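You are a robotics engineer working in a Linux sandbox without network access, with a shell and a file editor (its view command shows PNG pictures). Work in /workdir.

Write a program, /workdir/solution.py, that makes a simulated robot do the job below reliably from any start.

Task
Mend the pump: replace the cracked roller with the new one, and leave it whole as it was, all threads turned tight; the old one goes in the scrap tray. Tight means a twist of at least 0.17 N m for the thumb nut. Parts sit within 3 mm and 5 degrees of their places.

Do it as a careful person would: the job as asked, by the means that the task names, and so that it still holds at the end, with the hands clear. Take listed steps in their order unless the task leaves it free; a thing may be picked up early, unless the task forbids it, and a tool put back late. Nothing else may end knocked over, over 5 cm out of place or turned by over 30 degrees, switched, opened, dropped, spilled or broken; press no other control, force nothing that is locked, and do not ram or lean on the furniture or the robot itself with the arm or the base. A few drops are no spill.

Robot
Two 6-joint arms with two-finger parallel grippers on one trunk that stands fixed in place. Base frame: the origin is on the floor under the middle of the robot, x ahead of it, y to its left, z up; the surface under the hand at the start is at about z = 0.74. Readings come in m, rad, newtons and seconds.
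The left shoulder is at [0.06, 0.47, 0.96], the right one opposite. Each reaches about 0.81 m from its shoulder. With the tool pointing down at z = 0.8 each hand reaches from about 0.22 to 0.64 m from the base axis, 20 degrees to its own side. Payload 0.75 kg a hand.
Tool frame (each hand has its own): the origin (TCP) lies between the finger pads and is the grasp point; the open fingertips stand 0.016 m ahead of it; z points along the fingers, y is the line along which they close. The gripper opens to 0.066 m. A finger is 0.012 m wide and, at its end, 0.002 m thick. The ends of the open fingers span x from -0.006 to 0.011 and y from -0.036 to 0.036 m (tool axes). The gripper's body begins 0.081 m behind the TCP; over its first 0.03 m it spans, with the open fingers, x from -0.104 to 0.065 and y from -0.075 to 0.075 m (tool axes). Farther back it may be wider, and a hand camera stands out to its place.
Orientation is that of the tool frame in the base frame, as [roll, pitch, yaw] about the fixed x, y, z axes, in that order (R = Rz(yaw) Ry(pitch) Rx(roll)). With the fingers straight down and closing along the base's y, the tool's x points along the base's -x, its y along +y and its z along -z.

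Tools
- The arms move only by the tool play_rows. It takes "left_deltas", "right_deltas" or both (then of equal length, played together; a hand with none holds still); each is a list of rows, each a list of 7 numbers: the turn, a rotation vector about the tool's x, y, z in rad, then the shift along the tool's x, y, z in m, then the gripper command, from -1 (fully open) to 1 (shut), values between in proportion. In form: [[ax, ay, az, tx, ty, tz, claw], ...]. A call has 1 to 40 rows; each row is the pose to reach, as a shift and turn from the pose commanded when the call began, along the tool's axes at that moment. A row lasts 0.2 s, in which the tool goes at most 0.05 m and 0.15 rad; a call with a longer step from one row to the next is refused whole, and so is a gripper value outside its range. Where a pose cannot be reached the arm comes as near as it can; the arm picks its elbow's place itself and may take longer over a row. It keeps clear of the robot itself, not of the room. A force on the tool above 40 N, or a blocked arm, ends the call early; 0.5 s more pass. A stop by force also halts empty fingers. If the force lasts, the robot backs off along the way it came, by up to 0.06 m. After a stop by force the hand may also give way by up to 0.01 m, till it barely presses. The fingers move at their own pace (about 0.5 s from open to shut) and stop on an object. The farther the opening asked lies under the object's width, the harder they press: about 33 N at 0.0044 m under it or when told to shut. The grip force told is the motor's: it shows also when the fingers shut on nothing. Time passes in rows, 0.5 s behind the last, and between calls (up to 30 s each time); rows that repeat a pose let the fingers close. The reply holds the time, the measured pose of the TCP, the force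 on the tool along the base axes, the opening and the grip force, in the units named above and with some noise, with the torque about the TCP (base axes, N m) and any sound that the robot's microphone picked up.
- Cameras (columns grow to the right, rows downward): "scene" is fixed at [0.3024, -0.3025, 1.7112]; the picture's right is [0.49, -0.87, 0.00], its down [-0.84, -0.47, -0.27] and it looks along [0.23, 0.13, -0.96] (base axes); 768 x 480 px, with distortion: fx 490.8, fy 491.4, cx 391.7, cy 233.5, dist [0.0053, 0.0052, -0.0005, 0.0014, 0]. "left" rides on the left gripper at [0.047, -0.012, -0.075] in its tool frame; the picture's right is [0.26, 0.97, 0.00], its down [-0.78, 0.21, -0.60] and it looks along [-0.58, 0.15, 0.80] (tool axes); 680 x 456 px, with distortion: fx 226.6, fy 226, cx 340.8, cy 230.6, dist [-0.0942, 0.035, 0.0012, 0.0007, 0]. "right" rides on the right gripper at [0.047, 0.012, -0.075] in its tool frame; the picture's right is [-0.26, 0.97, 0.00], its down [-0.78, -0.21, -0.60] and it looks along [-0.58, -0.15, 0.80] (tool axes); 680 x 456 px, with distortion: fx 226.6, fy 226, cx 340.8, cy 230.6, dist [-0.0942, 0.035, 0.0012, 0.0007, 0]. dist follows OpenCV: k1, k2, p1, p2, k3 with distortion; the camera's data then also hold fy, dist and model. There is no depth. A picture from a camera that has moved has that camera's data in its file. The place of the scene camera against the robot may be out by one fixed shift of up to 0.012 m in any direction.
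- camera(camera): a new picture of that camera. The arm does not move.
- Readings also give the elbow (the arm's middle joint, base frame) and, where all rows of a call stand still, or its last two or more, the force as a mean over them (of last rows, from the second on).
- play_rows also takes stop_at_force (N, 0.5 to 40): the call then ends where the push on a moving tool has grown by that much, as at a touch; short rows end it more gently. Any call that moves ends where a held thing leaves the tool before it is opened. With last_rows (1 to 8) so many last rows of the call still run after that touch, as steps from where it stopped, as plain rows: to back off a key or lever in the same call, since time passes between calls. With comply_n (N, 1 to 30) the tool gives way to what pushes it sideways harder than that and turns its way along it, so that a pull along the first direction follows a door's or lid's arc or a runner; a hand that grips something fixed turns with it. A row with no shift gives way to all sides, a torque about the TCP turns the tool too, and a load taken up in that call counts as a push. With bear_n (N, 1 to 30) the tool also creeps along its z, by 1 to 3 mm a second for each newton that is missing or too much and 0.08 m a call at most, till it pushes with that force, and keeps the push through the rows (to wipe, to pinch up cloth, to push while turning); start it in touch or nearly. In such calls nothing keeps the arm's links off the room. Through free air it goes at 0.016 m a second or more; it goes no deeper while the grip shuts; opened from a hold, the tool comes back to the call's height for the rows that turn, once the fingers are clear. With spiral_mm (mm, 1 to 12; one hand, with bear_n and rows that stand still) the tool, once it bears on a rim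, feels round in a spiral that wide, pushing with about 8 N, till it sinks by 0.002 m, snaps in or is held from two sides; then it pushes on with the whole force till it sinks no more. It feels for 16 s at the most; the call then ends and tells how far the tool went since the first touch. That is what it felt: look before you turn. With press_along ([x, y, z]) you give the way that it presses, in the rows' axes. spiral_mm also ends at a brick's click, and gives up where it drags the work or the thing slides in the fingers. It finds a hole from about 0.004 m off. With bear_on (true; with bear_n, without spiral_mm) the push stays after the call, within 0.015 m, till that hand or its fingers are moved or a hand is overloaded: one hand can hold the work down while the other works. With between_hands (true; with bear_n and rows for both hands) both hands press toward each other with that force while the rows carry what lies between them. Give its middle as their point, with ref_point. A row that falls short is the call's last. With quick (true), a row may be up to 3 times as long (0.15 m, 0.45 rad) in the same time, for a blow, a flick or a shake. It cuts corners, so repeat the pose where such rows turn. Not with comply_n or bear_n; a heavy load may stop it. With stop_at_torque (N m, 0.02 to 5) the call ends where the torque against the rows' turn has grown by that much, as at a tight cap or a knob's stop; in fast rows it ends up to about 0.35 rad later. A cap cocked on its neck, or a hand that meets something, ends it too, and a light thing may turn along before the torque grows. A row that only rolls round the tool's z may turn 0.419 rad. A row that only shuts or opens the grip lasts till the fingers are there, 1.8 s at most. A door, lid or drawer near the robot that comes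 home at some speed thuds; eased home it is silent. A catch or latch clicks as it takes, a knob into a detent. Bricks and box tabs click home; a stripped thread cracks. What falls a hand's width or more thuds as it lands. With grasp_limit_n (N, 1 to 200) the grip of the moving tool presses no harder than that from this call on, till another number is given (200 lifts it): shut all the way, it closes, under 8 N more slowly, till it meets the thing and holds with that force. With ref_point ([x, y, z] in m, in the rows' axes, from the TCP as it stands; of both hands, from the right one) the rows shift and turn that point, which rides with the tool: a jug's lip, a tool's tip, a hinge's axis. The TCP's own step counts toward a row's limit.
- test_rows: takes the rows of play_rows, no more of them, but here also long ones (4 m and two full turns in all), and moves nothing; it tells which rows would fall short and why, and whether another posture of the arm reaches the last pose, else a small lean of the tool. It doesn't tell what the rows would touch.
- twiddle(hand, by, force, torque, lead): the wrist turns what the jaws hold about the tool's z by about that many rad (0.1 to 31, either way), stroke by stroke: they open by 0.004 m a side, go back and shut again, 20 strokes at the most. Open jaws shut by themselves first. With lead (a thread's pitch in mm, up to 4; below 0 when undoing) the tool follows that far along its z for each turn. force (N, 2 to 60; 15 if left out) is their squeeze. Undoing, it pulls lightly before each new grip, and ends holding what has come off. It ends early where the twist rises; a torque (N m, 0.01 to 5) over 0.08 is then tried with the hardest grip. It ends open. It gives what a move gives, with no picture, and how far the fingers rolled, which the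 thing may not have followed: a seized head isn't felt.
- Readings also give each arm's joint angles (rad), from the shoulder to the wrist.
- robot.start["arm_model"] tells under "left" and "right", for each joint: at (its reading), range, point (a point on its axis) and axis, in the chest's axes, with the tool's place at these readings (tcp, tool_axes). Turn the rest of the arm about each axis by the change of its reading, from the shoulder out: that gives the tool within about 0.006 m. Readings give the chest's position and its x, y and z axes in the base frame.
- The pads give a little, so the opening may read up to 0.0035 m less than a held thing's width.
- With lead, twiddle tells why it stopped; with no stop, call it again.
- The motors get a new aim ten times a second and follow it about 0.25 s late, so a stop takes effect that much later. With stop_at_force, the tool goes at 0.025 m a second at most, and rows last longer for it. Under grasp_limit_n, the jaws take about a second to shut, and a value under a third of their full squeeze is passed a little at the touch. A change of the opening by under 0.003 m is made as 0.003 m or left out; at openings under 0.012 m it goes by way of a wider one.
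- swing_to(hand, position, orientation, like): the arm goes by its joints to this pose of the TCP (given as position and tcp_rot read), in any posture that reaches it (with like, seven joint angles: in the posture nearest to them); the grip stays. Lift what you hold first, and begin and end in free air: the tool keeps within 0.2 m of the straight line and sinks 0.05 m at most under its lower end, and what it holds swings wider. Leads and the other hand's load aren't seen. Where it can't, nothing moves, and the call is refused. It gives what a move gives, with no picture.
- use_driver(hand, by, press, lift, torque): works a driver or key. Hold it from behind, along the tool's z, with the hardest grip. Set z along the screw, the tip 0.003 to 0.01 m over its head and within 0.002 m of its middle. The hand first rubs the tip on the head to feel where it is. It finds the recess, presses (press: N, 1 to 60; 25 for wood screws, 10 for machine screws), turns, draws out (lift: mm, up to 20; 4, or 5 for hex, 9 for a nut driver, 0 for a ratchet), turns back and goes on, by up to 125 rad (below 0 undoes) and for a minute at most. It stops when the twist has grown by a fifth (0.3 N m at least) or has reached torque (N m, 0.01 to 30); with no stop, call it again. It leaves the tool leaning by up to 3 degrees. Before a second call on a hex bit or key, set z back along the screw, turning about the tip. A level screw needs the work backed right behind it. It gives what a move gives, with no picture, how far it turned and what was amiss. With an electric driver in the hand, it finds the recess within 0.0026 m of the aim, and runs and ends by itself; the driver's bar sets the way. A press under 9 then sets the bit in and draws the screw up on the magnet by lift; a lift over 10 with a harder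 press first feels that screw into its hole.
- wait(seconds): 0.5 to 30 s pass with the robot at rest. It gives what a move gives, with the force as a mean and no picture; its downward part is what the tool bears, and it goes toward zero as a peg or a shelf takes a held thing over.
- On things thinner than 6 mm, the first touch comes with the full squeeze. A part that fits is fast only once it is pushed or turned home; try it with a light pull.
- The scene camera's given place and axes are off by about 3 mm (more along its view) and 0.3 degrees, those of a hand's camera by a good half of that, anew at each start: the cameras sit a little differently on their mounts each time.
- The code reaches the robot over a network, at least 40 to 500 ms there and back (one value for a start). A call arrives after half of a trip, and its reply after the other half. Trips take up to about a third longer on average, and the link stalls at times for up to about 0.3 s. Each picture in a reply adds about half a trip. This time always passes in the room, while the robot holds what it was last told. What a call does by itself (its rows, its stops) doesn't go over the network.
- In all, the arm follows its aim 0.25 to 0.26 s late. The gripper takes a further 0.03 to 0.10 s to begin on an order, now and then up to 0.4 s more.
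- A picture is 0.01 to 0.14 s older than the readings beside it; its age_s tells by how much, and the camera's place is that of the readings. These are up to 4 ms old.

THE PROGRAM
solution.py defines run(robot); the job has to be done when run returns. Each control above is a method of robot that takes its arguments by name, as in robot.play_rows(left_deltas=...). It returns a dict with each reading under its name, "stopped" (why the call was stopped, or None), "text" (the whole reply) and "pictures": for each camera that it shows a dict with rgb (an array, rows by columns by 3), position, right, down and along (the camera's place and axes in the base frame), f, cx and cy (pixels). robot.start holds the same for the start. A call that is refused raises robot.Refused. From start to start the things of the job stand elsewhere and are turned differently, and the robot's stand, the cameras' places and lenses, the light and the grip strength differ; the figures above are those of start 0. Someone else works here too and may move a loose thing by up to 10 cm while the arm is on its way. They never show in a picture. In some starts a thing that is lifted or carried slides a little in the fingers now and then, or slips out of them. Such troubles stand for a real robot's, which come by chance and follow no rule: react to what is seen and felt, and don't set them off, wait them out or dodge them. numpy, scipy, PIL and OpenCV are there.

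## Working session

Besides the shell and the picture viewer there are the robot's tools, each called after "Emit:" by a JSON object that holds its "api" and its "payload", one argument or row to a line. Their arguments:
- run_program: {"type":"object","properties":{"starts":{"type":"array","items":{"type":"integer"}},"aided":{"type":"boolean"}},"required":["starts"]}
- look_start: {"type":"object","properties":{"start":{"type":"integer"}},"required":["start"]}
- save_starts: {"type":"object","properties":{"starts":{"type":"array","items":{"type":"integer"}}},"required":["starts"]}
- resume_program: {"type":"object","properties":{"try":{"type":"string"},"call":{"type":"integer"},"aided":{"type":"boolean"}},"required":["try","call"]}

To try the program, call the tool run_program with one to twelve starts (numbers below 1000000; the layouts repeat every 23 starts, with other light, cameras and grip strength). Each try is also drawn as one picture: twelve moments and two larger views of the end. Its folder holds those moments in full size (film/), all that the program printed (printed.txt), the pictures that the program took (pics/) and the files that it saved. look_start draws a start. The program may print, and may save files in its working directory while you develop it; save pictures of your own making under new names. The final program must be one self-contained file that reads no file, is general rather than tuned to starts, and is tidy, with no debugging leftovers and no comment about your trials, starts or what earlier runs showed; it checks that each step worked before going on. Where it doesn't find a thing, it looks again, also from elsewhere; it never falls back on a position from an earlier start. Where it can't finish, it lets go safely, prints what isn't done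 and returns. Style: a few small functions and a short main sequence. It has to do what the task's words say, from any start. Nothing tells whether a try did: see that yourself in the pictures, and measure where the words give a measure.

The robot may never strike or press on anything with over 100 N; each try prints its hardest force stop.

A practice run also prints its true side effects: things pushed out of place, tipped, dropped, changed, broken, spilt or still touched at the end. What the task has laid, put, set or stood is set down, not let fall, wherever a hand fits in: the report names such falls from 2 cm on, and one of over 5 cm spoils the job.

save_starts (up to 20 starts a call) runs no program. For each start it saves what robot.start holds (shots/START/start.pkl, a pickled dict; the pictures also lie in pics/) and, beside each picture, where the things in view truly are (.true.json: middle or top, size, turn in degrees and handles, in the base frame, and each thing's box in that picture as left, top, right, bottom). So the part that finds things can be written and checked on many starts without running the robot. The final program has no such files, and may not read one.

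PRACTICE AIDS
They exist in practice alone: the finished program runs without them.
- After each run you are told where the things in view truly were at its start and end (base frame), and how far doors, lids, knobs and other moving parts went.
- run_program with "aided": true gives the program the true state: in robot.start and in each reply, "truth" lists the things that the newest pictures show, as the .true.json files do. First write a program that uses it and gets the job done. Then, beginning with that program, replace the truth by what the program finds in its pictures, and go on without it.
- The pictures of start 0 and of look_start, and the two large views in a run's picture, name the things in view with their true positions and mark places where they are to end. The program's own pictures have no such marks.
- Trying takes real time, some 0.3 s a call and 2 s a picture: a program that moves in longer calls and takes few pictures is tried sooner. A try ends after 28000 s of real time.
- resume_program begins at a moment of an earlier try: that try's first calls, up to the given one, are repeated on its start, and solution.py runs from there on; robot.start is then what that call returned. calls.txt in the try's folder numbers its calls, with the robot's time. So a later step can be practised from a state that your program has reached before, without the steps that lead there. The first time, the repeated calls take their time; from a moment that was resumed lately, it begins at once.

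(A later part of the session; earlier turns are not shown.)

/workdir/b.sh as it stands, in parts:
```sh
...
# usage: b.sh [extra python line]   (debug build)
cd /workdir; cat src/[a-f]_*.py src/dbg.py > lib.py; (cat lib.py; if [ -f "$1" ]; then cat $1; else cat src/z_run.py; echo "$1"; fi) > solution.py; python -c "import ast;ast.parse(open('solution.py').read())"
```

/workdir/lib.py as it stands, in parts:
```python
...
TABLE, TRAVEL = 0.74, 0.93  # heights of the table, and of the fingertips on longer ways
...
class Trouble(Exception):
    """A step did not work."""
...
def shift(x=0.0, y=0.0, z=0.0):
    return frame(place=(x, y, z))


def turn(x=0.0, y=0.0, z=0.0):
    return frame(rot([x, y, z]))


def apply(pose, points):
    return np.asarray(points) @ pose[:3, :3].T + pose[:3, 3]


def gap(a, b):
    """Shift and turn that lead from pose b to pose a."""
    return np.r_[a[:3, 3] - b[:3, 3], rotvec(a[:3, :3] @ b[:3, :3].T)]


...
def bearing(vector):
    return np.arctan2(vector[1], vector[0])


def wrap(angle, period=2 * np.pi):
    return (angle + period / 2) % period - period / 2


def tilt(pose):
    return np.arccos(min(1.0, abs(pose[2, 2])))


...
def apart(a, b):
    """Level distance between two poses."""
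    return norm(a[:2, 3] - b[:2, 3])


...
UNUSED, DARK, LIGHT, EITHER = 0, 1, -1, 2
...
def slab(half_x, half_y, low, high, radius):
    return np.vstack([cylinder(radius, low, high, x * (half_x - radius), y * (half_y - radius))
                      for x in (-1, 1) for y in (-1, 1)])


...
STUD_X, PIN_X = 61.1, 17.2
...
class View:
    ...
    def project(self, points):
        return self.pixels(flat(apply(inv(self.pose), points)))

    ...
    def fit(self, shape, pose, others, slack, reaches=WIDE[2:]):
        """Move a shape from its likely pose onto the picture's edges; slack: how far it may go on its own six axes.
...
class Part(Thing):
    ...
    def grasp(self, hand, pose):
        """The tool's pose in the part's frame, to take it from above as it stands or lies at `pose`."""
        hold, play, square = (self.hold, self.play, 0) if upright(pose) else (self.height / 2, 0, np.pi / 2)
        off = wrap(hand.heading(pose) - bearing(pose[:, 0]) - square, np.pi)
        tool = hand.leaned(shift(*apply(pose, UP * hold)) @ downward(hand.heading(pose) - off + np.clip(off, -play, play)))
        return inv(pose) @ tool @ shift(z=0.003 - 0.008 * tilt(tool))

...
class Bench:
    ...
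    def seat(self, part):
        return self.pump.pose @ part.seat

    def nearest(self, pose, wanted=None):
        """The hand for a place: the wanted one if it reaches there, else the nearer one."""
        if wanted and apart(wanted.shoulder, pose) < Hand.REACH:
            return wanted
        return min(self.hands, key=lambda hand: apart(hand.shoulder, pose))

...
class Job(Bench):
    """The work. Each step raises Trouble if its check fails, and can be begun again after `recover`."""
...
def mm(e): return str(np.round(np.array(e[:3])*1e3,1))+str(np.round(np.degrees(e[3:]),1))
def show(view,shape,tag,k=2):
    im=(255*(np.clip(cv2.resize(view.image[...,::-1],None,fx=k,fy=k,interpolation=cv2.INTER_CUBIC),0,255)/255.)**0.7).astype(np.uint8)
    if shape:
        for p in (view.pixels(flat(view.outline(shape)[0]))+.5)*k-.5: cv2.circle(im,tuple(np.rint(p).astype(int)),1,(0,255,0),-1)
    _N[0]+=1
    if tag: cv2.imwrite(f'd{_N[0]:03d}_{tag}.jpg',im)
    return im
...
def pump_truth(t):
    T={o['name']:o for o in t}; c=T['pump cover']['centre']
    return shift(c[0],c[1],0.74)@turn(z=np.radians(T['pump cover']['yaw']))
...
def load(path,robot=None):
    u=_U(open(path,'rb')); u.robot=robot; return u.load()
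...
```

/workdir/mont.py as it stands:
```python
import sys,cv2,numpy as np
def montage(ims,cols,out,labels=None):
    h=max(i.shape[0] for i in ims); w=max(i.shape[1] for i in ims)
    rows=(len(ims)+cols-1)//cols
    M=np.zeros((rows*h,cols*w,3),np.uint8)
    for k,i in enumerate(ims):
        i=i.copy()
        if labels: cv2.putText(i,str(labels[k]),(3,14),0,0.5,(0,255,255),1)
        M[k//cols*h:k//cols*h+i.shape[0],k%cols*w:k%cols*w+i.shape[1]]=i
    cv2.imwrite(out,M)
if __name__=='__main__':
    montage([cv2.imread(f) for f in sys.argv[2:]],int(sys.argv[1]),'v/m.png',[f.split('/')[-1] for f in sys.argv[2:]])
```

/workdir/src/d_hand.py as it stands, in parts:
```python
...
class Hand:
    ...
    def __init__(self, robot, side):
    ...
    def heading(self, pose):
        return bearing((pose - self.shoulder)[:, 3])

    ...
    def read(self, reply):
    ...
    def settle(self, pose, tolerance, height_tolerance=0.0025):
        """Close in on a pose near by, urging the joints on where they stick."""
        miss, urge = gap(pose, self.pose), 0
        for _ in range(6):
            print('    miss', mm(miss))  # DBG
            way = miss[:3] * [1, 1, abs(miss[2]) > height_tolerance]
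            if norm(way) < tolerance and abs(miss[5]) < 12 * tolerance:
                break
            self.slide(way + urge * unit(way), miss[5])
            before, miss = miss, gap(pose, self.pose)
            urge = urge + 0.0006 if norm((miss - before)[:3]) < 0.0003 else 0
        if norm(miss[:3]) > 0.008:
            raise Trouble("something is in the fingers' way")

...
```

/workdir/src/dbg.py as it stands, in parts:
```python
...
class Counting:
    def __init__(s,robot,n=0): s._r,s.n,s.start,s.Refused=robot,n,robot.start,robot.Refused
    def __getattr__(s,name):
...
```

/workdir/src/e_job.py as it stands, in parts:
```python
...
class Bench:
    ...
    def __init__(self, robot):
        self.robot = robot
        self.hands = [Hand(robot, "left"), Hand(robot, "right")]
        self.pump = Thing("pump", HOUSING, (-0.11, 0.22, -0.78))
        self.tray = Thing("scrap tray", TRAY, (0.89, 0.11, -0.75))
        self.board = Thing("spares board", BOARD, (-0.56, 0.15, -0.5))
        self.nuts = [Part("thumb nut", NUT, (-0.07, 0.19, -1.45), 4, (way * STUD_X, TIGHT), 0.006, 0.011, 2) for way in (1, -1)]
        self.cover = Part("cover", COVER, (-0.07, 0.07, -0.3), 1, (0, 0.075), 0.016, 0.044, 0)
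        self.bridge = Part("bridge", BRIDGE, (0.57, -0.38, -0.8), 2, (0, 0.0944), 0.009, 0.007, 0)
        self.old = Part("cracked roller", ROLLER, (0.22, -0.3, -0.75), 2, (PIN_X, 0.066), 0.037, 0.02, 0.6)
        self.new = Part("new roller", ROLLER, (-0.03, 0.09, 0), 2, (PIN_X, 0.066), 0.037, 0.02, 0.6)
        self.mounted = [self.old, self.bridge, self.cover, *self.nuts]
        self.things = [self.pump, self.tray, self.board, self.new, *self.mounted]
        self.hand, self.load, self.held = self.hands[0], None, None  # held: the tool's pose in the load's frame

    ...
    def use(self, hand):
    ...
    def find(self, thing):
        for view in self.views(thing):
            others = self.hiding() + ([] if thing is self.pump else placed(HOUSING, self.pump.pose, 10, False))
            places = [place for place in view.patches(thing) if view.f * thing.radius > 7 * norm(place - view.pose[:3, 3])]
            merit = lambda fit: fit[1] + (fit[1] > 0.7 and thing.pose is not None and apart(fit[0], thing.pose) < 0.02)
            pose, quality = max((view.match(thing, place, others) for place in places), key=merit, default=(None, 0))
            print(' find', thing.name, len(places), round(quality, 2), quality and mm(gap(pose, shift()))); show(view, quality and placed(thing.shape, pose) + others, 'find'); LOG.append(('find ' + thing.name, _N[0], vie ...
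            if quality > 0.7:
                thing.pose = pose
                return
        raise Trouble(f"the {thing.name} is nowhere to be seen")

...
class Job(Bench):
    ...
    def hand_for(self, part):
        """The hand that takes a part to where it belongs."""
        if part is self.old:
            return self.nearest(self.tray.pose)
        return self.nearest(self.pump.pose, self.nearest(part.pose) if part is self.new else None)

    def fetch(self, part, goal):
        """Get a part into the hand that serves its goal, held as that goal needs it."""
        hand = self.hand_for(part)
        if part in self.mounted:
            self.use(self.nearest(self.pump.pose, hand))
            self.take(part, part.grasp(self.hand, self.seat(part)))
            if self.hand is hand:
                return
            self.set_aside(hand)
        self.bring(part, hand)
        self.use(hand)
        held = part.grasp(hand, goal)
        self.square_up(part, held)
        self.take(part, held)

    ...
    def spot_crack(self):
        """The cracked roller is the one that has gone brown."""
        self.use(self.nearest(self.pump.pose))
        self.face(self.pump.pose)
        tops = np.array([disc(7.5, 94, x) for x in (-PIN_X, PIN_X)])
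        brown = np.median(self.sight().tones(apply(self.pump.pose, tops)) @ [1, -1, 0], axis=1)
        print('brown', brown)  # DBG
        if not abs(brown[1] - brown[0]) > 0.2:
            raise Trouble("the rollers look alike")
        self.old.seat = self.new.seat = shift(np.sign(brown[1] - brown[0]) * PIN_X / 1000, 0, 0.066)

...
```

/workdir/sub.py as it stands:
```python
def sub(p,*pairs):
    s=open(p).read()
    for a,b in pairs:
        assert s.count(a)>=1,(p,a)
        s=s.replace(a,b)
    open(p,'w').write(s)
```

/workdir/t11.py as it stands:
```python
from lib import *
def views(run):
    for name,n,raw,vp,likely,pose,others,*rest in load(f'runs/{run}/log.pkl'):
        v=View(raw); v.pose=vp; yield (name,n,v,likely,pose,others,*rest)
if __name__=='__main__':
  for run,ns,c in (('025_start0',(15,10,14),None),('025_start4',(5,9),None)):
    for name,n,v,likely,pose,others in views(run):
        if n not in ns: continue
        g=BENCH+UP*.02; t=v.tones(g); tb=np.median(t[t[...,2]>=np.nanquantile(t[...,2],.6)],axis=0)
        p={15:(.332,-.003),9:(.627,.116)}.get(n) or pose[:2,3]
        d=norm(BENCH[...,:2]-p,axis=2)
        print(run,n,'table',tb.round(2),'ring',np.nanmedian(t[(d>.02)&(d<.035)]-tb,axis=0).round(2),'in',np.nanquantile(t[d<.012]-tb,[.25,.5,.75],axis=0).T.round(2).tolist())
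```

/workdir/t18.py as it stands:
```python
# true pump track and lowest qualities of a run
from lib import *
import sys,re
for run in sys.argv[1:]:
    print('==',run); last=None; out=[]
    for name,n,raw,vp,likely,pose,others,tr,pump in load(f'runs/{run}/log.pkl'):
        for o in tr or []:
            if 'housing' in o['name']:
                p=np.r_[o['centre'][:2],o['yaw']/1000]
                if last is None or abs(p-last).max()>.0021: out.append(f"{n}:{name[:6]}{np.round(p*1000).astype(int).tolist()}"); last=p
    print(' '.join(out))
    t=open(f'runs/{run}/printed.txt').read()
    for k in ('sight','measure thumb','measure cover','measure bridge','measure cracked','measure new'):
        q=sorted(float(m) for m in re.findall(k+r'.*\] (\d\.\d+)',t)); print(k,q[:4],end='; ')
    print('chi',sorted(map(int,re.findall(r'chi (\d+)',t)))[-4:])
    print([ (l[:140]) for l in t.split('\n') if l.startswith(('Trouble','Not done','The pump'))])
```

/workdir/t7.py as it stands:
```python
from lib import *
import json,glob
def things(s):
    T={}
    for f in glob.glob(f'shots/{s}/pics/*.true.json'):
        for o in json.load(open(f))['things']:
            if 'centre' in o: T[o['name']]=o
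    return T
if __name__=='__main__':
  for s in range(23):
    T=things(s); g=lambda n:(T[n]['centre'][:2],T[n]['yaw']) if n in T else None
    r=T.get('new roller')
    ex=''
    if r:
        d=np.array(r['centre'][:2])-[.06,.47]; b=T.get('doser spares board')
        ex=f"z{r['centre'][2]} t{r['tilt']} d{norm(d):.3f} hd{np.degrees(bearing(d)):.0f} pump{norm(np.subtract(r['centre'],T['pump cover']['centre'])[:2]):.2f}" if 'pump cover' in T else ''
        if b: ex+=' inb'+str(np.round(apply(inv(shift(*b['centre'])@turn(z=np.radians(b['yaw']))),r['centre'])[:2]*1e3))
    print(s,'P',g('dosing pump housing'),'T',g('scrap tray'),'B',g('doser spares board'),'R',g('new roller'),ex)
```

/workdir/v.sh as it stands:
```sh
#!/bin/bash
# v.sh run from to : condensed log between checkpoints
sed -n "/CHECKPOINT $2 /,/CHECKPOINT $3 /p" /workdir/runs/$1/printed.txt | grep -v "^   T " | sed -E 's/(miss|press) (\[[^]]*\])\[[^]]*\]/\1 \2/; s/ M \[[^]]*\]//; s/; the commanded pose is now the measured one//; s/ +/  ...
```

View /workdir/v/m.png

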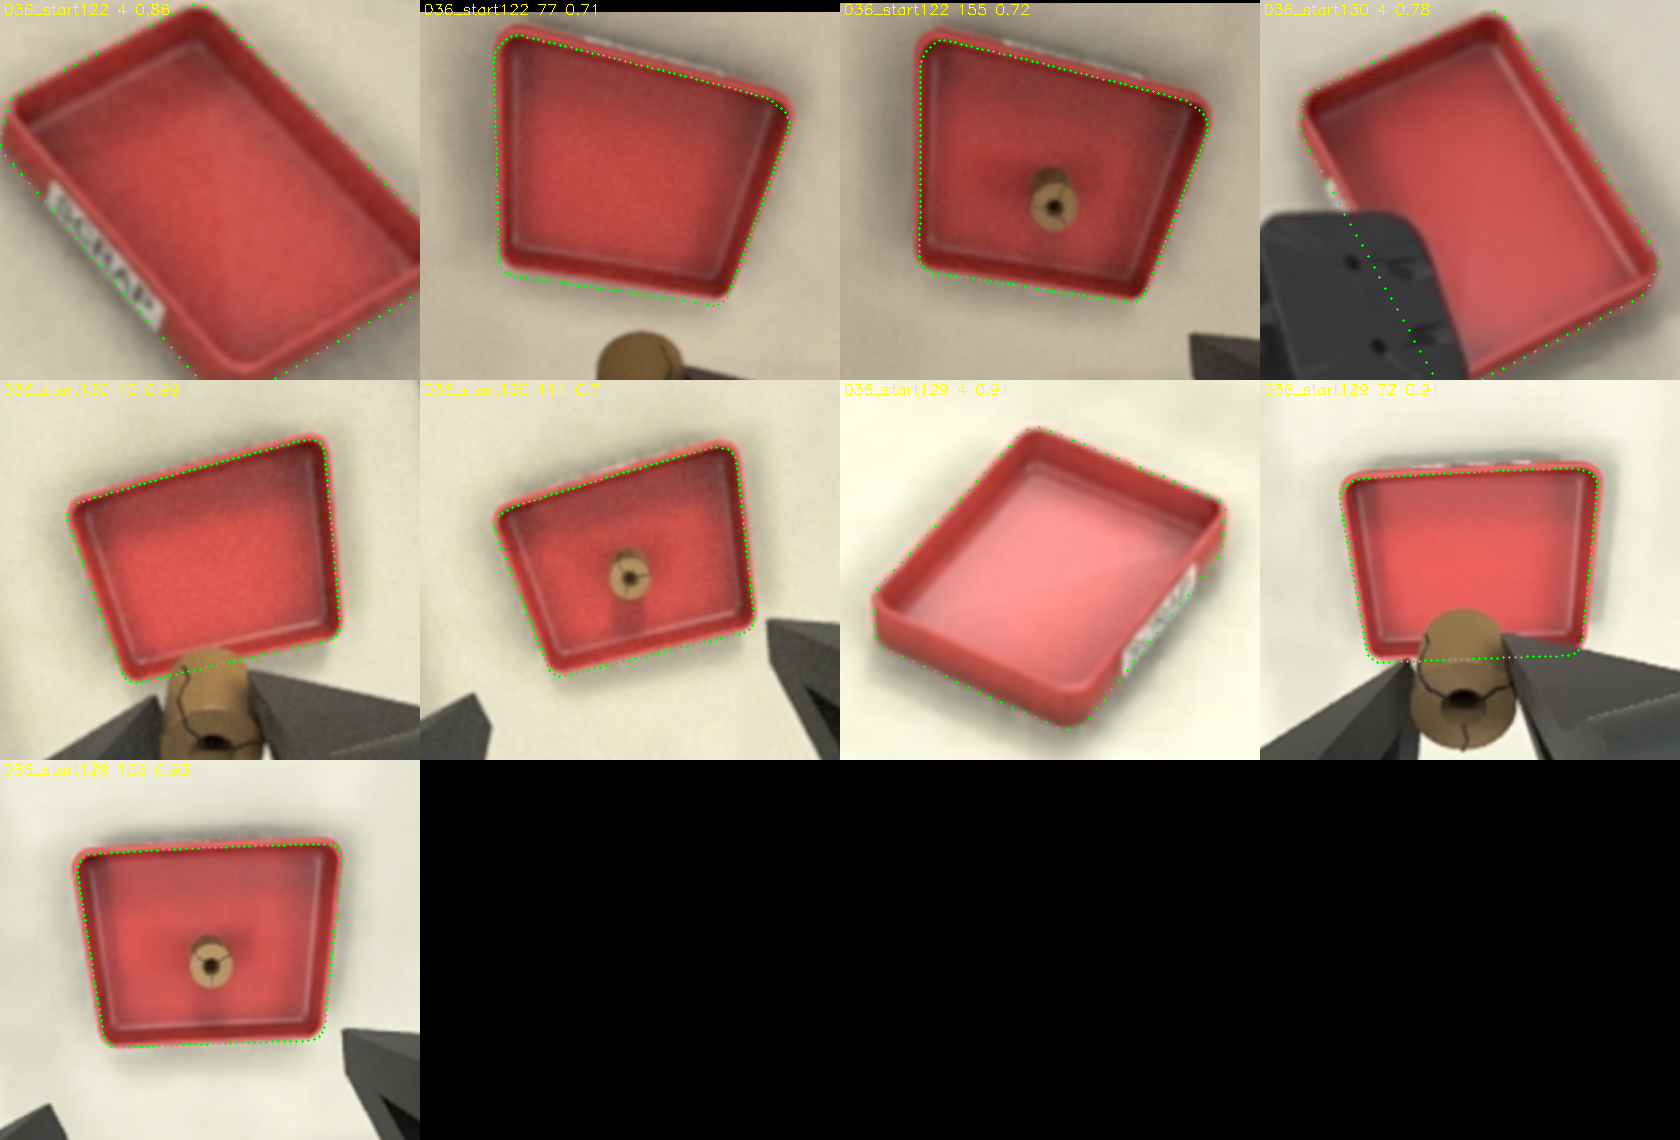

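```bash
cd /workdir && for r in 032_start0 032_start1 035_start134 035_start118 036_start122 036_start136 036_start129 036_start133 036_start137; do echo "== $r $(grep -m1 PUMP runs/$r/printed.txt) $(grep brown runs/$r/printed.txt)"; ./v.sh $r 8 9 | sed -n '/gripped/,$p' | grep -E "press|measure|Trou" | sed -E 's/ press \[([^]]*)\] \[[^ ]* [^ ]* ([^]]*)\]/(\1|\2)/; s/ measure new roller (\[[^]]*\]\[[^]]*\]).*/\n M\1/' | tr -d '\n' | sed 's/ M/\n M/g'; echo; done
```

```text
== 032_start0 PUMP [ 541.7 -139.8  740. ][ 0.  0. 63.] brown [ 0.6763 -0.0083]

 M[-0.1 0.5 0.4][0.2 -0.1 0. ]
 M[-0.1 -0. 0.2][-0.2 -0. -0.1](0. -0.1 -40. |1.3)(0.2 0.4 -23. |-3.8)(-0.1 -0.2 -11.5|0.9)(-0.1 -0. -3.4|7.2)(-0.1 -0.2 -3.4|2.6)(-0.2 -0.2 -3.2|9.4)Trouble: stopped in row 5 (right hand): the force on the tool passed its limit at 40 N (the readings are from after the stop).
 M[-0.2 -0.2 0.4][-0. -0. -0.]
 M[0.1 -0.3 -0.1][-0.2 -0.2 -0.1]
 M[-0.2 0.5 0.9][-0.1 -0.3 0.1]
 M[0.9 0.1 -0.6][-0.1 -0. -0. ]
 M[-0.5 -0.1 0.5][-0. 0.1 0.1](-0. 0.3 -40.8|-2.8)(-0.7 -0.2 -28.6|-0.4)(0.4 0.4 -14.8|0.4)(0.2 -0. -2.1|2.4)(0.3 -0.2 -0.5|4.2)(0.2 -0.1 -0.4|2.3)
 M[-0. -0.2 -0.5][-0.2 2.1 0.1]
 M[-0.1 0.1 0.4][-0. -0.2 0. ]
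== 032_start1 PUMP [429.1  47.5 740. ][ 0.   0.  45.1] brown [ 0.6242 -0.0499]

 M[0.1 0.8 0.6][0.1 -0. 0. ]
 M[0.1 -0. 0.9][-2.8 -0. 0.1](0. -0.2 -42.5|-2.2)(0.7 0.2 -31.1|2.7)(-0.2 -0.9 -20.4|-1.3)(0.3 -0.6 -8.7|-2.4)(-0.3 -0.4 0. |-0.2)(-0.5 -0.2 0.1|8. )
 M[-0.1 -0.1 0.1][-0.4 -0.1 0.1]
 M[0.3 0.2 0.6][-0. 0.1 -0.1]
== 035_start134 PUMP [354.9 -25.1 740. ][ 0.   0.  39.8] brown [0.7082 0.0173]

 M[-0.9 -0.4 1.2][0.1 0.1 0. ]
 M[0.1 0.2 0.3][-0.1 -0.1 0.1](0.3 -0.4 -42.3|-3.1)(0.2 0.5 -30.9|-2.5)(-0.3 0.5 -18.9|-1. )(-0. 0.5 -4.1|-0.1)(0. 0.5 -3.6|-0.1)(-0.3 0.6 0.3|2.4)(-0.6 0.7 0.2|6.7)
 M[-0.1 -0.9 -0.9][-0.1 -0.2 -0. ]
 M[0.1 -0.6 -0.1][-0.2 -0. 0.1]
== 035_start118 PUMP [492.7  63.  740. ][  0.    0.  -72.3] brown [-0.0283  0.6239]

 M[-0. -0.2 -0.2][-0.1 -0. 0. ]
 M[-0. -0. 0.][-0.1 -0.1 0.1](1.3 -0.8 -43.1|-1.1)(-0. -0.4 -31.5|-1.2)(-0.5 0.6 -23. |-2.6)(0.3 -0.4 -10.7|1.1)(-0.2 -0. -0.5|-4. )(-0.1 0. -1.1|-2. )
 M[-0. 0. 0.3][-0.2 -0.3 0. ]
 M[-0.1 0. -0.4][-0.2 -0.1 0.1]
== 036_start122 PUMP [477.9  82.8 740. ][  0.    0.  -28.8] brown [0.0451 0.6985]

 M[0.7 0. -0.4][-0.1 0. 0. ]
 M[-0.1 0.1 0.2][-0. 0.2 0. ](-0.2 0.4 -41.6|-1. )(-1.2 0.1 -31.2|-0.6)(0. -0.3 -19.5|-5.1)(0.5 -0.7 -6.1|0. )(0.8 -0.1 -1.2|2.2)(0. 0.1 -0.2|6.3)(0. 0.2 -0.2|2.4)
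 M[0.2 -0.3 -0.2][-0. -0.2 -0. ]
 M[-0. -0.1 0.2][-0. -0.1 -0.1]
== 036_start136 PUMP [481.1 -84.3 740. ][ 0.   0.  12.5] brown [ 0.5917 -0.0506]

 M[1.3 0.3 -0.5][-0.2 0.2 0. ]
 M[-0.4 -0.3 0.6][0.1 -0.2 -0. ](0.5 -0.1 -40.2|-1.4)(0.2 0.7 -26.5|-4.5)(-0.3 -0.2 -18.9|-1.6)(-0.2 -0.2 -11.1|-2.6)(-0.2 0. -3.7|0.7)(-0.3 -0.1 -3.5|1.6)(-0.4 -0.2 -3.2|6.1)(-0.3 -0.4 -2.8|11.7)(-0.5 -0.6 1.3|15. )(-0.6 -0.8 1.3|15.2)
 M[0.2 0.1 0.4][-0. -0.2 0. ]
 M[0.2 0.6 0.1][-0. 0.1 0.1]
== 036_start129 PUMP [472.7 -70.3 740. ][ 0.   0.  78.4] brown [0.7128 0.0048]

 M[0.3 -0.4 0.1][0.2 -0. 0. ]
 M[-0.2 -0.1 0.5][-0.1 -0.1 -0.1](0.2 -0.3 -42.5|-0.4)(-0.3 -0.1 -29.4|-1.2)(0.2 0.3 -13.3|0.2)(0.6 -0.2 -0.6|-0.4)(0.4 -0.1 -0.5|2.8)
 M[0.1 0. 0.1][0.3 -0.2 -0. ]
 M[-0.1 0.1 0.1][0.2 -0.2 0. ]
== 036_start133 PUMP [454.1 -86.8 740. ][  0.    0.  -22.1] brown [0.0381 0.6897]

 M[-0.9 -0.2 0.5][0.4 0. 0.1]
 M[0. 0.2 0.2][0.1 -0.3 -0. ](0. -0.4 -44.2|-0.8)(-0.5 -0.3 -35.6|-1.4)(0.7 0. -22.6|0.2)(0.7 0.6 -10.2|-2.9)(0.3 0.2 -4.7|2.3)(0.5 0.5 -0.6|0.1)(0.4 0.4 -0.6|-0.3)
 M[0.2 -0.1 -0.2][0.2 -0.3 0. ]
 M[-0.3 -0.3 0.3][0.1 -0.2 0.1]
== 036_start137 PUMP [ 527.  -102.4  740. ][ 0.   0.  70.4] brown [ 0.773  -0.0004]

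 M[0.2 0.1 0.2][0.3 -0.3 0.1]
 M[-0.3 -0.2 0.5][0.1 0.2 -0. ](-0.3 0.3 -42.9|-4.4)(0.8 0.2 -29.2|-2.7)(0.3 0.8 -17. |-2.3)(0.7 0.2 -4.2|-1.6)(0.5 0.2 -4.1|9.8)(0.6 0.2 -4.3|6.7)(0.4 0. -4.1|15.6)
 M[-0.2 -0.1 0.4][0.1 -0.1 -0.1](-0.3 -0.3 -42.9|-3. )(-0.1 -0.1 -28.7|0.6)(0.1 0. -16.8|-2.3)(0.3 0.4 -5.5|-3.2)(0.1 0.2 -5. |6.7)(-0. -0.1 -4.6|11.6)(-0. -0.2 -4.6|7. )
 M[0.5 0.4 -0.7][-0.1 -0. 0. ]Trouble: something is in the fingers' way.
 M[0.5 0. -0.9][0. 0. 0.]
 M[0.7 0.3 0.7][-0.1 -0.3 0.1]
 M[0.3 1. 0.1][-0. -0.1 0.1]
 M[-0.1 -0.9 -0.1][-0.1 -0. 0. ]
 M[-0.6 -0.2 0.7][-0.1 -0. -0.1](-0.2 -0.1 -40.7|0.6)(-0.5 -0.5 -35.5|1.7)(0.1 -0.3 -25.4|-2.1)(0.7 0.3 -13.7|-0.7)(0.4 -0.2 -4.4|2.3)(0.4 -0.1 -4.5|4.4)(0.2 -0.2 -4.4|7.3)(-0. -0.3 -4.2|17.9)(-0.6 -0.6 -3.7|19.2)
 M[-2.1 -1.6 2.7][-0.2 0.1 -0. ](-0.1 -0.3 -43.5|-0.5)(-0.5 -0.7 -34.7|0.3)(-0.5 -0.6 -27.4|-1.9)(-0.3 -0.4 -17.7|-0.2)(0. -0.1 -6.8|1.2)(-0.2 -0.5 -2.7|4.4)(-0.4 -0.4 0.2|-0.6)(-0.3 -0.2 0.2|-2.1)
 M[0.2 0.1 -0.1][-0.2 0.4 -0.1]
 M[0.1 -0.2 0.9][0.1 -0.2 -0.1]
```

```bash
cd /workdir && cat > t20.py <<'E'
from t11 import *
import glob,os
D=[]
for run in sorted(glob.glob('runs/03[56]*')):
  for name,n,v,likely,pose,others,tr,pump in views(os.path.basename(run)):
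    if name=='find scrap tray' and pose is not None: D.append((v,pose,others))
for top in (0,1,2,3):
  for low in (-2,0):
    S=[(np.r_[slab(64+top,49+top,22,24,8),slab(64+low,49+low,1.5,2,8)],0,DARK)]
    r=[v.fit(S,shift(*p[:2,3],TABLE)@turn(z=bearing(p[:,0])),o,[.005]*3+[.005,.005,.2]) for v,p,o in D]
    q=np.array([x[1] for x in r]); print(top,low,np.sort(q)[:5].round(2),q.mean().round(3),'z',np.mean([x[0][2,3] for x,d in zip(r,D) if d[0].f<300]).round(4))
E
python t20.py
```

```text
0 -2 [0.57 0.68 0.69 0.72 0.74] 0.904 z 0.7405
0 0 [0.63 0.71 0.72 0.72 0.75] 0.889 z 0.7404
1 -2 [0.63 0.71 0.71 0.8  0.9 ] 0.911 z 0.7368
1 0 [0.61 0.74 0.79 0.81 0.85] 0.902 z 0.7367
2 -2 [0.59 0.62 0.71 0.72 0.74] 0.837 z 0.7349
2 0 [0.6  0.71 0.72 0.74 0.75] 0.833 z 0.7348
3 -2 [0.57 0.69 0.71 0.71 0.72] 0.813 z 0.7319
3 0 [0.46 0.48 0.49 0.58 0.69] 0.779 z 0.7319
```

```bash
cd /workdir && cat > t21.py <<'E'
from t11 import *
import sys
from mont import montage
ims=[];lab=[]
for run in sys.argv[1:]:
  for name,n,v,likely,pose,others,tr,pump in views(run):
    if name in('new roller','cracked roller') and apart(pose,pump)<.03:
        k=3; im=show(v,None,'',k); c=(v.project(apply(pump,[0,0,.08]))*k).astype(int)
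        im=cv2.copyMakeBorder(im,600,600,600,600,0); ims.append(im[c[1]+600-230:c[1]+600+250,c[0]+600-240:c[0]+600+240]); lab.append(f'{run} {n}')
        T=[(o['centre'],o['yaw'],o['tilt']) for o in tr or [] if o['name']==name]
        print(run,n,mm(gap(inv(pump)@pose,shift()))[:20],'lean',np.degrees((inv(pump)@pose)[:2,2]).round(1),T)
montage(ims[:8],4,'v/m.png',lab)
E
python t21.py 036_start137 036_start130
```

```text
036_start137 67 [-18.6   0.5 107.6][ lean [-1.1  0.9] [([0.515, -0.121, 0.862], -109.0, 2)]
036_start137 74 [-16.3   1.  117.5][ lean [-2.5  1.5] [([0.515, -0.119, 0.871], 114.0, 2)]
036_start137 75 [-16.7  -1.1 127. ][ lean [-1.1  0.9] [([0.517, -0.12, 0.88], 114.0, 1)]
036_start137 76 [-16.4  -1.6 124.2][ lean [-0.5  1. ] [([0.517, -0.12, 0.878], 113.0, 2)]
036_start137 83 [-16.8   0.9 116.8][ lean [-1.7  1.4] [([0.515, -0.119, 0.87], 114.0, 2)]
036_start137 84 [-17.1  -0.9 123.4][ lean [-0.7  0.9] [([0.517, -0.12, 0.878], 113.0, 0)]
036_start137 85 [-17.1  -0.6  65.4][ lean [ 1.9 -0.7] [([0.516, -0.119, 0.82], 112.0, 1)]
036_start137 86 [-17.4  -0.1  66.9][ lean [-0.1  0.1] [([0.516, -0.12, 0.82], 112.0, 0)]
036_start130 44 [-18.4   0.3 107.7][ lean [-1.5  0.4] [([0.431, -0.02, 0.862], -112.0, 2)]
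036_start130 54 [-16.2   1.9 114.2][ lean [1.3 2.6] [([0.43, -0.016, 0.868], 155.0, 5)]
036_start130 55 [-18.3  -1.3 128.3][ lean [1.  1.5] [([0.433, -0.019, 0.882], 156.0, 3)]
036_start130 56 [-16.9  -3.3 126. ][ lean [-7.9 -0.4] [([0.434, -0.02, 0.879], 160.0, 8)]
036_start130 57 [-16.7   0.  119.4][ lean [0.3 0.4] [([0.433, -0.018, 0.873], 159.0, 1)]
036_start130 58 [-17.1  -0.  119.6][ lean [0.6 0.9] [([0.432, -0.018, 0.873], 159.0, 1)]
036_start130 59 [-19.7  -3.5 118.1][ lean [0.2 1.9] [([0.434, -0.021, 0.871], 159.0, 2)]
036_start130 60 [-18.4  -1.2  65. ][ lean [-1.1 -0.6] [([0.433, -0.019, 0.821], 159.0, 1)]
036_start130 61 [-17.3  -0.3  65.7][ lean [0.3 0.2] [([0.433, -0.018, 0.82], 159.0, 0)]
```

View /workdir/v/m.png

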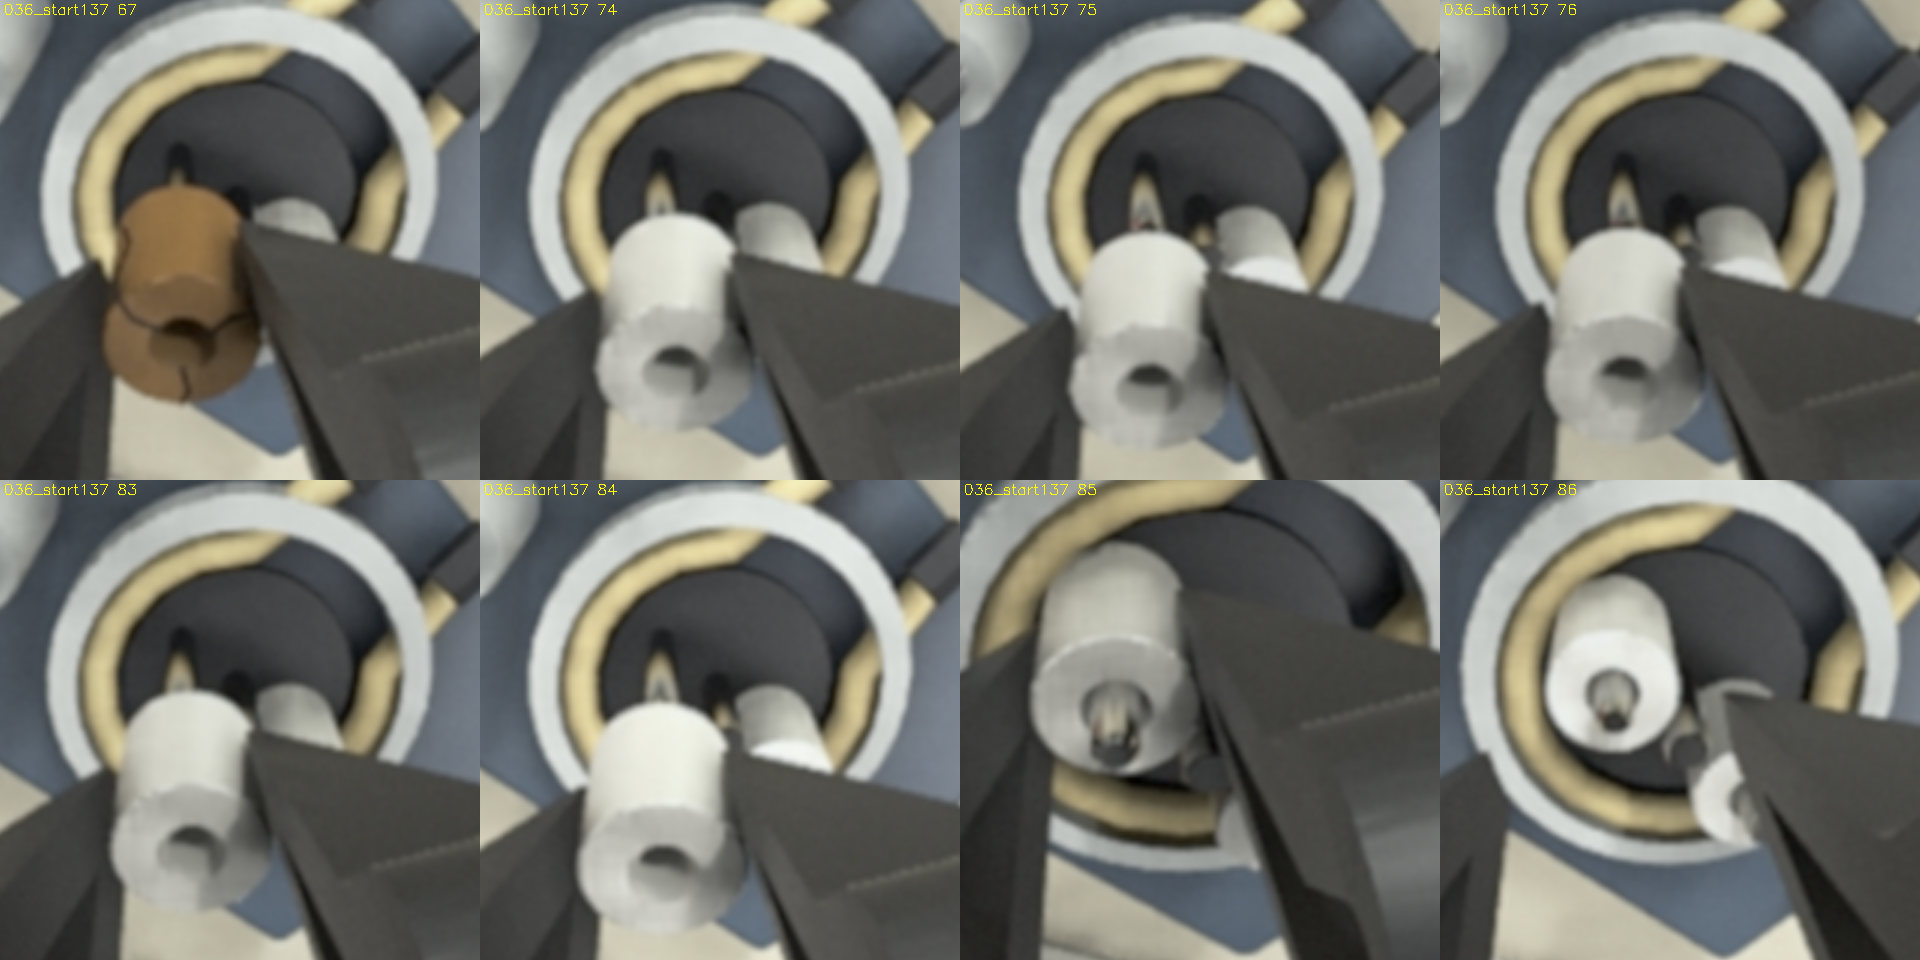

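```bash
cd /workdir && cat t17.py | head -12; cat > t22.py <<'E'
from t7 import *
class R:
    Refused=Exception
for s in range(23):
    R.start=pickle.load(open(f'shots/{s}/start.pkl','rb')); T=things(s); job=Job(R); job.pump.pose=pump_truth(T.values())
    c=T['cracked roller']['centre']; job.old.seat=shift(np.sign(apply(inv(job.pump.pose),c)[0])*PIN_X/1000,0,.066)
    h=job.nearest(job.pump.pose); out=f'{s} {h.side} '
    for part,play in ((job.cover,0),(job.bridge,0),(job.old,.6),(job.old,.25)):
        part.play=play; p=job.seat(part); t=p@part.grasp(h,p)
        out+=f"| {part.name[:4]} r{apart(h.shoulder,p):.3f} off{np.degrees(wrap(h.heading(p)-bearing(p[:,0]),np.pi)):.0f} lean{np.degrees(tilt(t)):.0f} side{np.degrees(t[2,1]):.0f} "
    print(out)
E
python t22.py
```

```text
from t7 import *
class R: pass
for s in range(23):
    r=R(); r.start=pickle.load(open(f'shots/{s}/start.pkl','rb')); j=Job(r); T=things(s)
    if 'pump cover' not in T: continue
    j.pump.pose=pump_truth(T.values()); h=j.nearest(j.pump.pose); out=f'{s} {h.side[0]} {apart(h.shoulder,j.pump.pose):.3f}'
    for n in j.nuts+[j.cover]:
        for hh in (h,[x for x in j.hands if x is not h][0]):
            P=j.seat(n)@n.grasp(hh,j.seat(n)); out+=f'  {np.degrees(tilt(P)):4.0f} e{hh.angles(P)[2]:.2f}'
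        out+=' |'
    print(out)
print(h.limits)
0 right | cove r0.578 off-28 lean6 side-3 | brid r0.578 off-28 lean5 side-2 | crac r0.563 off-29 lean1 side0 | crac r0.563 off-29 lean1 side-0 
1 left | cove r0.563 off86 lean2 side2 | brid r0.563 off86 lean2 side2 | crac r0.565 off85 lean2 side1 | crac r0.565 off85 lean2 side2 
2 right | cove r0.580 off-23 lean6 side-2 | brid r0.580 off-23 lean5 side-2 | crac r0.565 off-24 lean2 side-0 | crac r0.565 off-24 lean2 side-0 
3 left | cove r0.586 off30 lean7 side4 | brid r0.586 off30 lean6 side3 | crac r0.601 off29 lean9 side-0 | crac r0.601 off29 lean9 side2 
4 right | cove r0.515 off-15 lean0 side0 | brid r0.515 off-15 lean0 side0 | crac r0.498 off-16 lean0 side0 | crac r0.498 off-16 lean0 side0 
5 right | cove r0.567 off10 lean3 side1 | brid r0.567 off10 lean2 side0 | crac r0.550 off10 lean0 side0 | crac r0.550 off10 lean0 side0 
6 right | cove r0.569 off4 lean3 side0 | brid r0.569 off4 lean3 side0 | crac r0.552 off4 lean0 side0 | crac r0.552 off4 lean0 side0 
7 left | cove r0.574 off-15 lean5 side-1 | brid r0.574 off-15 lean4 side-1 | crac r0.591 off-14 lean7 side-0 | crac r0.591 off-14 lean7 side-0 
8 right | cove r0.578 off-52 lean6 side-4 | brid r0.578 off-52 lean5 side-4 | crac r0.568 off-53 lean2 side-1 | crac r0.568 off-53 lean2 side-1 
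9 right | cove r0.557 off-73 lean1 side-1 | brid r0.557 off-73 lean0 side0 | crac r0.552 off-75 lean0 side0 | crac r0.552 off-75 lean0 side0 
10 left | cove r0.555 off-85 lean1 side-1 | brid r0.555 off-85 lean0 side0 | crac r0.554 off-87 lean0 side0 | crac r0.554 off-87 lean0 side0 
11 right | cove r0.582 off-17 lean6 side-2 | brid r0.582 off-17 lean6 side-2 | crac r0.566 off-18 lean2 side-0 | crac r0.566 off-18 lean2 side-0 
12 right | cove r0.596 off-25 lean10 side-4 | brid r0.596 off-25 lean9 side-4 | crac r0.581 off-26 lean5 side0 | crac r0.581 off-26 lean5 side-1 
13 right | cove r0.576 off-83 lean5 side-5 | brid r0.576 off-83 lean5 side-5 | crac r0.574 off-85 lean3 side-3 | crac r0.574 off-85 lean3 side-3 
14 right | cove r0.567 off-34 lean3 side-2 | brid r0.567 off-34 lean2 side-1 | crac r0.553 off-35 lean0 side0 | crac r0.553 off-35 lean0 side0 
15 right | cove r0.601 off-15 lean10 side-3 | brid r0.601 off-15 lean10 side-3 | crac r0.584 off-16 lean6 side-0 | crac r0.584 off-16 lean6 side-0 
16 right | cove r0.561 off-20 lean2 side-1 | brid r0.561 off-20 lean1 side-0 | crac r0.544 off-21 lean0 side0 | crac r0.544 off-21 lean0 side0 
17 right | cove r0.549 off-14 lean0 side0 | brid r0.549 off-14 lean0 side0 | crac r0.532 off-15 lean0 side0 | crac r0.532 off-15 lean0 side0 
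18 right | cove r0.542 off67 lean0 side0 | brid r0.542 off67 lean0 side0 | crac r0.549 off65 lean0 side0 | crac r0.549 off65 lean0 side0 
19 right | cove r0.540 off16 lean0 side0 | brid r0.540 off16 lean0 side0 | crac r0.523 off17 lean0 side0 | crac r0.523 off17 lean0 side0 
20 right | cove r0.582 off-35 lean6 side-4 | brid r0.582 off-35 lean6 side-3 | crac r0.568 off-36 lean2 side-0 | crac r0.568 off-36 lean2 side-1 
21 right | cove r0.569 off31 lean3 side2 | brid r0.569 off31 lean3 side1 | crac r0.554 off32 lean0 side0 | crac r0.554 off32 lean0 side0 
22 right | cove r0.589 off-32 lean8 side-4 | brid r0.589 off-32 lean7 side-4 | crac r0.575 off-33 lean3 side0 | crac r0.575 off-33 lean3 side-1 
```

```bash
cd /workdir && ./v.sh 036_start137 8 9 | grep -B3 -A1 Trouble | cut -c1-200;  ./v.sh 036_start137 10 12 | cut -c1-170
```

```text
 press [-0. -0.2 -4.6] [-12.9 -10.4 7. ]
 sight [-0.1 0.1 -0.1][-0.1 -0. 0. ] 0.97 chi 0
 measure new roller [0.5 0.4 -0.7][-0.1 -0. 0. ] 0.71 [-1.5 -1.6 -0.3] [0.1 1. 1.3] [0.6 0.1 1.4] [0.6 0.1 1.4] [-2.4 -1.5 1.7] [-0.5 -0.7 3.7]
Trouble: something is in the fingers' way.
trouble t 557.2 p [523.7 -118.4 877.6] op 0.0205 F [-10.4 -7.9 -2.1] gf 32.8 ['stops so far: 2, the hardest at 40 N']

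== CHECKPOINT 10 call 363 t 692.0
 find cover 2 0.82 [436.9 -460.9 738.7][0. 0. 2.]
 measure cover [0.8 1.3 0.7][0.1 0.1 -0.1] 0.69 [-2. -3.3 -23.9] [-1.8 -3.8 0.5] [-0.1 -3.4 0.6] [-0.1 -3.3 0.6] [-0.1 -2.9 0.5] [-1.6 -3.4 0.7]
gripped t 715.0 p [439.4 -456.5 781. ] op 0.0113 F [-3.4 -0.4 0. ] gf 33.1 ['stops so far: 3, the hardest at 40 N']
 measure cover [-0.7 2. 0.4][-1.5 0.5 -0.8] 0.73
 sight [-0.2 0.1 0. ][-0. -0.1 0. ] 0.97 chi 0
 measure cover [0.4 0.2 -0. ][0.2 -0.4 0. ] 0.56 [-0.1 -0.9 -1.9] [-0.4 -0.1 -1.1]
 press [-0.6 -0. -22.1] [14.9 11. 2.3]
 press [-1.1 -0.8 -14.5] [-6.4 -4.5 0.5]
 press [-1.3 -0.8 -14.3] [-15.2 -12. 6.5]
 sight [-0. 0.3 0. ][-0.1 0. -0. ] 0.93 chi 0
 measure cover [0.3 0. -0. ][-0.1 -0.3 -0.1] 0.61 [-0.5 -0.2 3.6] [-0.5 -0.4 2.5] [-1.1 -1.1 1.1] [-0.3 -0.6 2.9] [0.2 0.5 2.6] [-1.1 -1.1 2.5]
 press [-1.2 -0.7 -19.8] [17.6 12.7 1.4]
 press [-0.8 -0.9 -14.1] [-5.6 -3.3 -0.9]
 press [-1. -0.9 -13.9] [-4. -2.8 7.4]
 sight [0.1 -0.2 0.1][-0. -0. 0.] 0.96 chi 0
 measure cover [0.3 -0.3 0.1][-0.4 -0.2 -0.2] 0.6 [0.5 -0.2 -2. ] [-2.1 -0.6 -2.8] [0.9 0.1 -1.4] [-0.2 0. 1.1]
 press [-0.4 0.8 -19.9] [-3.5 -1.5 -3.9]
 press [-1. -0.8 -8. ] [5.5 4.6 -0.8]
 press [-0.7 -0.6 -0.3] [-11.2 -7.6 -3.7]
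 press [-0.6 -0.7 -0.4] [9.9 6.6 1.3]
 sight [0.2 0. -0. ][-0.1 0.1 0. ] 0.97 chi 0
 measure cover [0. 0.1 0.1][0.2 -0.3 -0.1] 0.55
 sight [-0.2 0.2 -0.1][-0. 0. -0.] 0.96 chi 0
 measure cover [0.8 0.6 0.2][-0. 0.1 -0.1] 0.55
== CHECKPOINT 11 call 406 t 765.5
 find thumb nut 2 1.0 [352.9 -258.8 738.9][-0. -0. 45.5]
 measure thumb nut [-0.4 1. 1. ][-0.1 -0. 0. ] 0.99 [-4.2 -2.9 -27.1] [-0.8 -1.1 0.1] [-1.4 -0.9 -1.6] [-1.3 -2.1 -4.6] [-2.4 -0.9 -0.6] [-0.8 -1.8 -2.2]
gripped t 787.6 p [352.9 -257.9 752.8] op 0.0238 F [0.1 0.1 0.1] gf 33.3 ['stops so far: 3, the hardest at 40 N']
 measure thumb nut [-0.3 -0.6 0.6][-0. -0. -0.1] 1.0
 sight [0.2 -0.1 0.2][0.2 0.1 -0. ] 0.96 chi 0
 measure thumb nut [0.1 0.1 -0.3][0. 0. -0.1] 0.96 [0.1 -0.8 -1.3] [-0.8 0.9 -0.7] [-0.7 0.9 1.1] [-0.7 0.9 1.1] [0.7 -0.8 0.7] [0.1 -0.2 1. ]
 press [0. -0.1 -10. ] [-10.7 -8.9 -3.9]
 press [-3.5 -1.6 -6.8] [1.2 1.4 2.2]
 press [-2.8 -1.1 -6.7] [-8.7 -6.6 2. ]
 sight [0.3 -0.1 -0. ][0.1 0.1 0. ] 0.97 chi 0
 measure thumb nut [-0. -0. 0.1][0. 0. -0.2] 0.96 [0.8 -0.7 5.6] [0.3 0.9 2.6] [-1.7 -1.7 0.8] [-1.1 -0.3 1.5] [-1.2 -0.4 1.7] [-1.3 -0.5 -0.2]
 press [-0.3 -0.4 -10. ] [2.5 2.9 -1. ]
 press [-0.1 -0.5 -0.7] [1.4 -0.1 2. ]
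 press [-0.3 -0.4 -0.6] [-11.7 -10.5 0.8]
 sight [-0.4 -0.6 0.2][0.1 0.1 0.7] 0.95 chi 3
 measure thumb nut [-0.4 -0.3 0.2][0.1 0. 0. ] 0.98
 sight [0. -0.1 -0.1][0.1 0.1 0.3] 0.96 chi 0
 measure thumb nut [-0. -0. 0.3][0. -0. -0.2] 1.0
== CHECKPOINT 12 call 444 t 829.9
```

```bash
cd /workdir && python - <<'E'
from sub import sub
sub('src/d_hand.py',('''        """Close in on a pose near by, urging the joints on where they stick."""
        miss, urge = gap(pose, self.pose), 0
        for _ in range(6):
            print('    miss', mm(miss))  # DBG
            way = miss[:3] * [1, 1, abs(miss[2]) > height_tolerance]
            if norm(way) < tolerance and abs(miss[5]) < 12 * tolerance:
                break
''','''        """Close in on a pose near by, urging the joints on where they stick, and growing less choosy."""
        miss, urge = gap(pose, self.pose), 0
        for allowed in tolerance + 0.0002 * np.arange(-3, 7).clip(0) ** 2:
            print('    miss', mm(miss))  # DBG
            way = miss[:3] * [1, 1, abs(miss[2]) > height_tolerance]
            if norm(way) < allowed and abs(miss[5]) < 12 * allowed:
                return
'''),('''        if norm(miss[:3]) > 0.008:
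            raise Trouble("something is in the fingers' way")''','''        raise Trouble("something is in the fingers' way")'''))
sub('src/e_job.py',('''0.037, 0.02, 0.6)
        self.new''','''0.037, 0.021, 0.15)
        self.new'''),('''0.037, 0.02, 0.6)''','''0.037, 0.021, 0.15)'''),
('''        if part is self.old:
            return self.nearest(self.tray.pose)
        return self.nearest(self.pump.pose, self.nearest(part.pose) if part is self.new else None)
''','''        return self.nearest((self.tray if part is self.old else self.pump).pose)
'''),
('''            self.use(self.nearest(self.pump.pose, hand))
            self.take''','''            self.use(self.nearest(self.pump.pose))
            self.take'''),
('''            if quality > 0.7:
                thing.pose''','''            if quality > (0.55 if thing is self.tray else 0.7):
                thing.pose'''))
s=open('src/dbg.py').read()
s+='''
import builtins,os
def print(*a,**k):
    if not TOFILE: return builtins.print(*a,**k)
    with open('dbg.txt','a') as f: builtins.print(*a,file=f,**k)
    if a and str(a[0]).startswith(('Trouble','Not done','The pump','!')): builtins.print(*a,**k)
TOFILE=[]
'''
s=s.replace("def __init__(s,robot,n=0): s._r,","def __init__(s,robot,n=0): TOFILE.append(1); s._r,")
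open('src/dbg.py','w').write(s)
E
sed -i 's#/workdir/runs/$1/printed.txt#$(ls /workdir/runs/$1/dbg.txt /workdir/runs/$1/printed.txt 2>/dev/null | head -1)#' v.sh; sed -i "s#t=open(f'runs/{run}/printed.txt').read()#t=open(f'runs/{run}/dbg.txt').read()#" t18.py; ./b.sh "TRIES=4"
```

```text
(no output)
```

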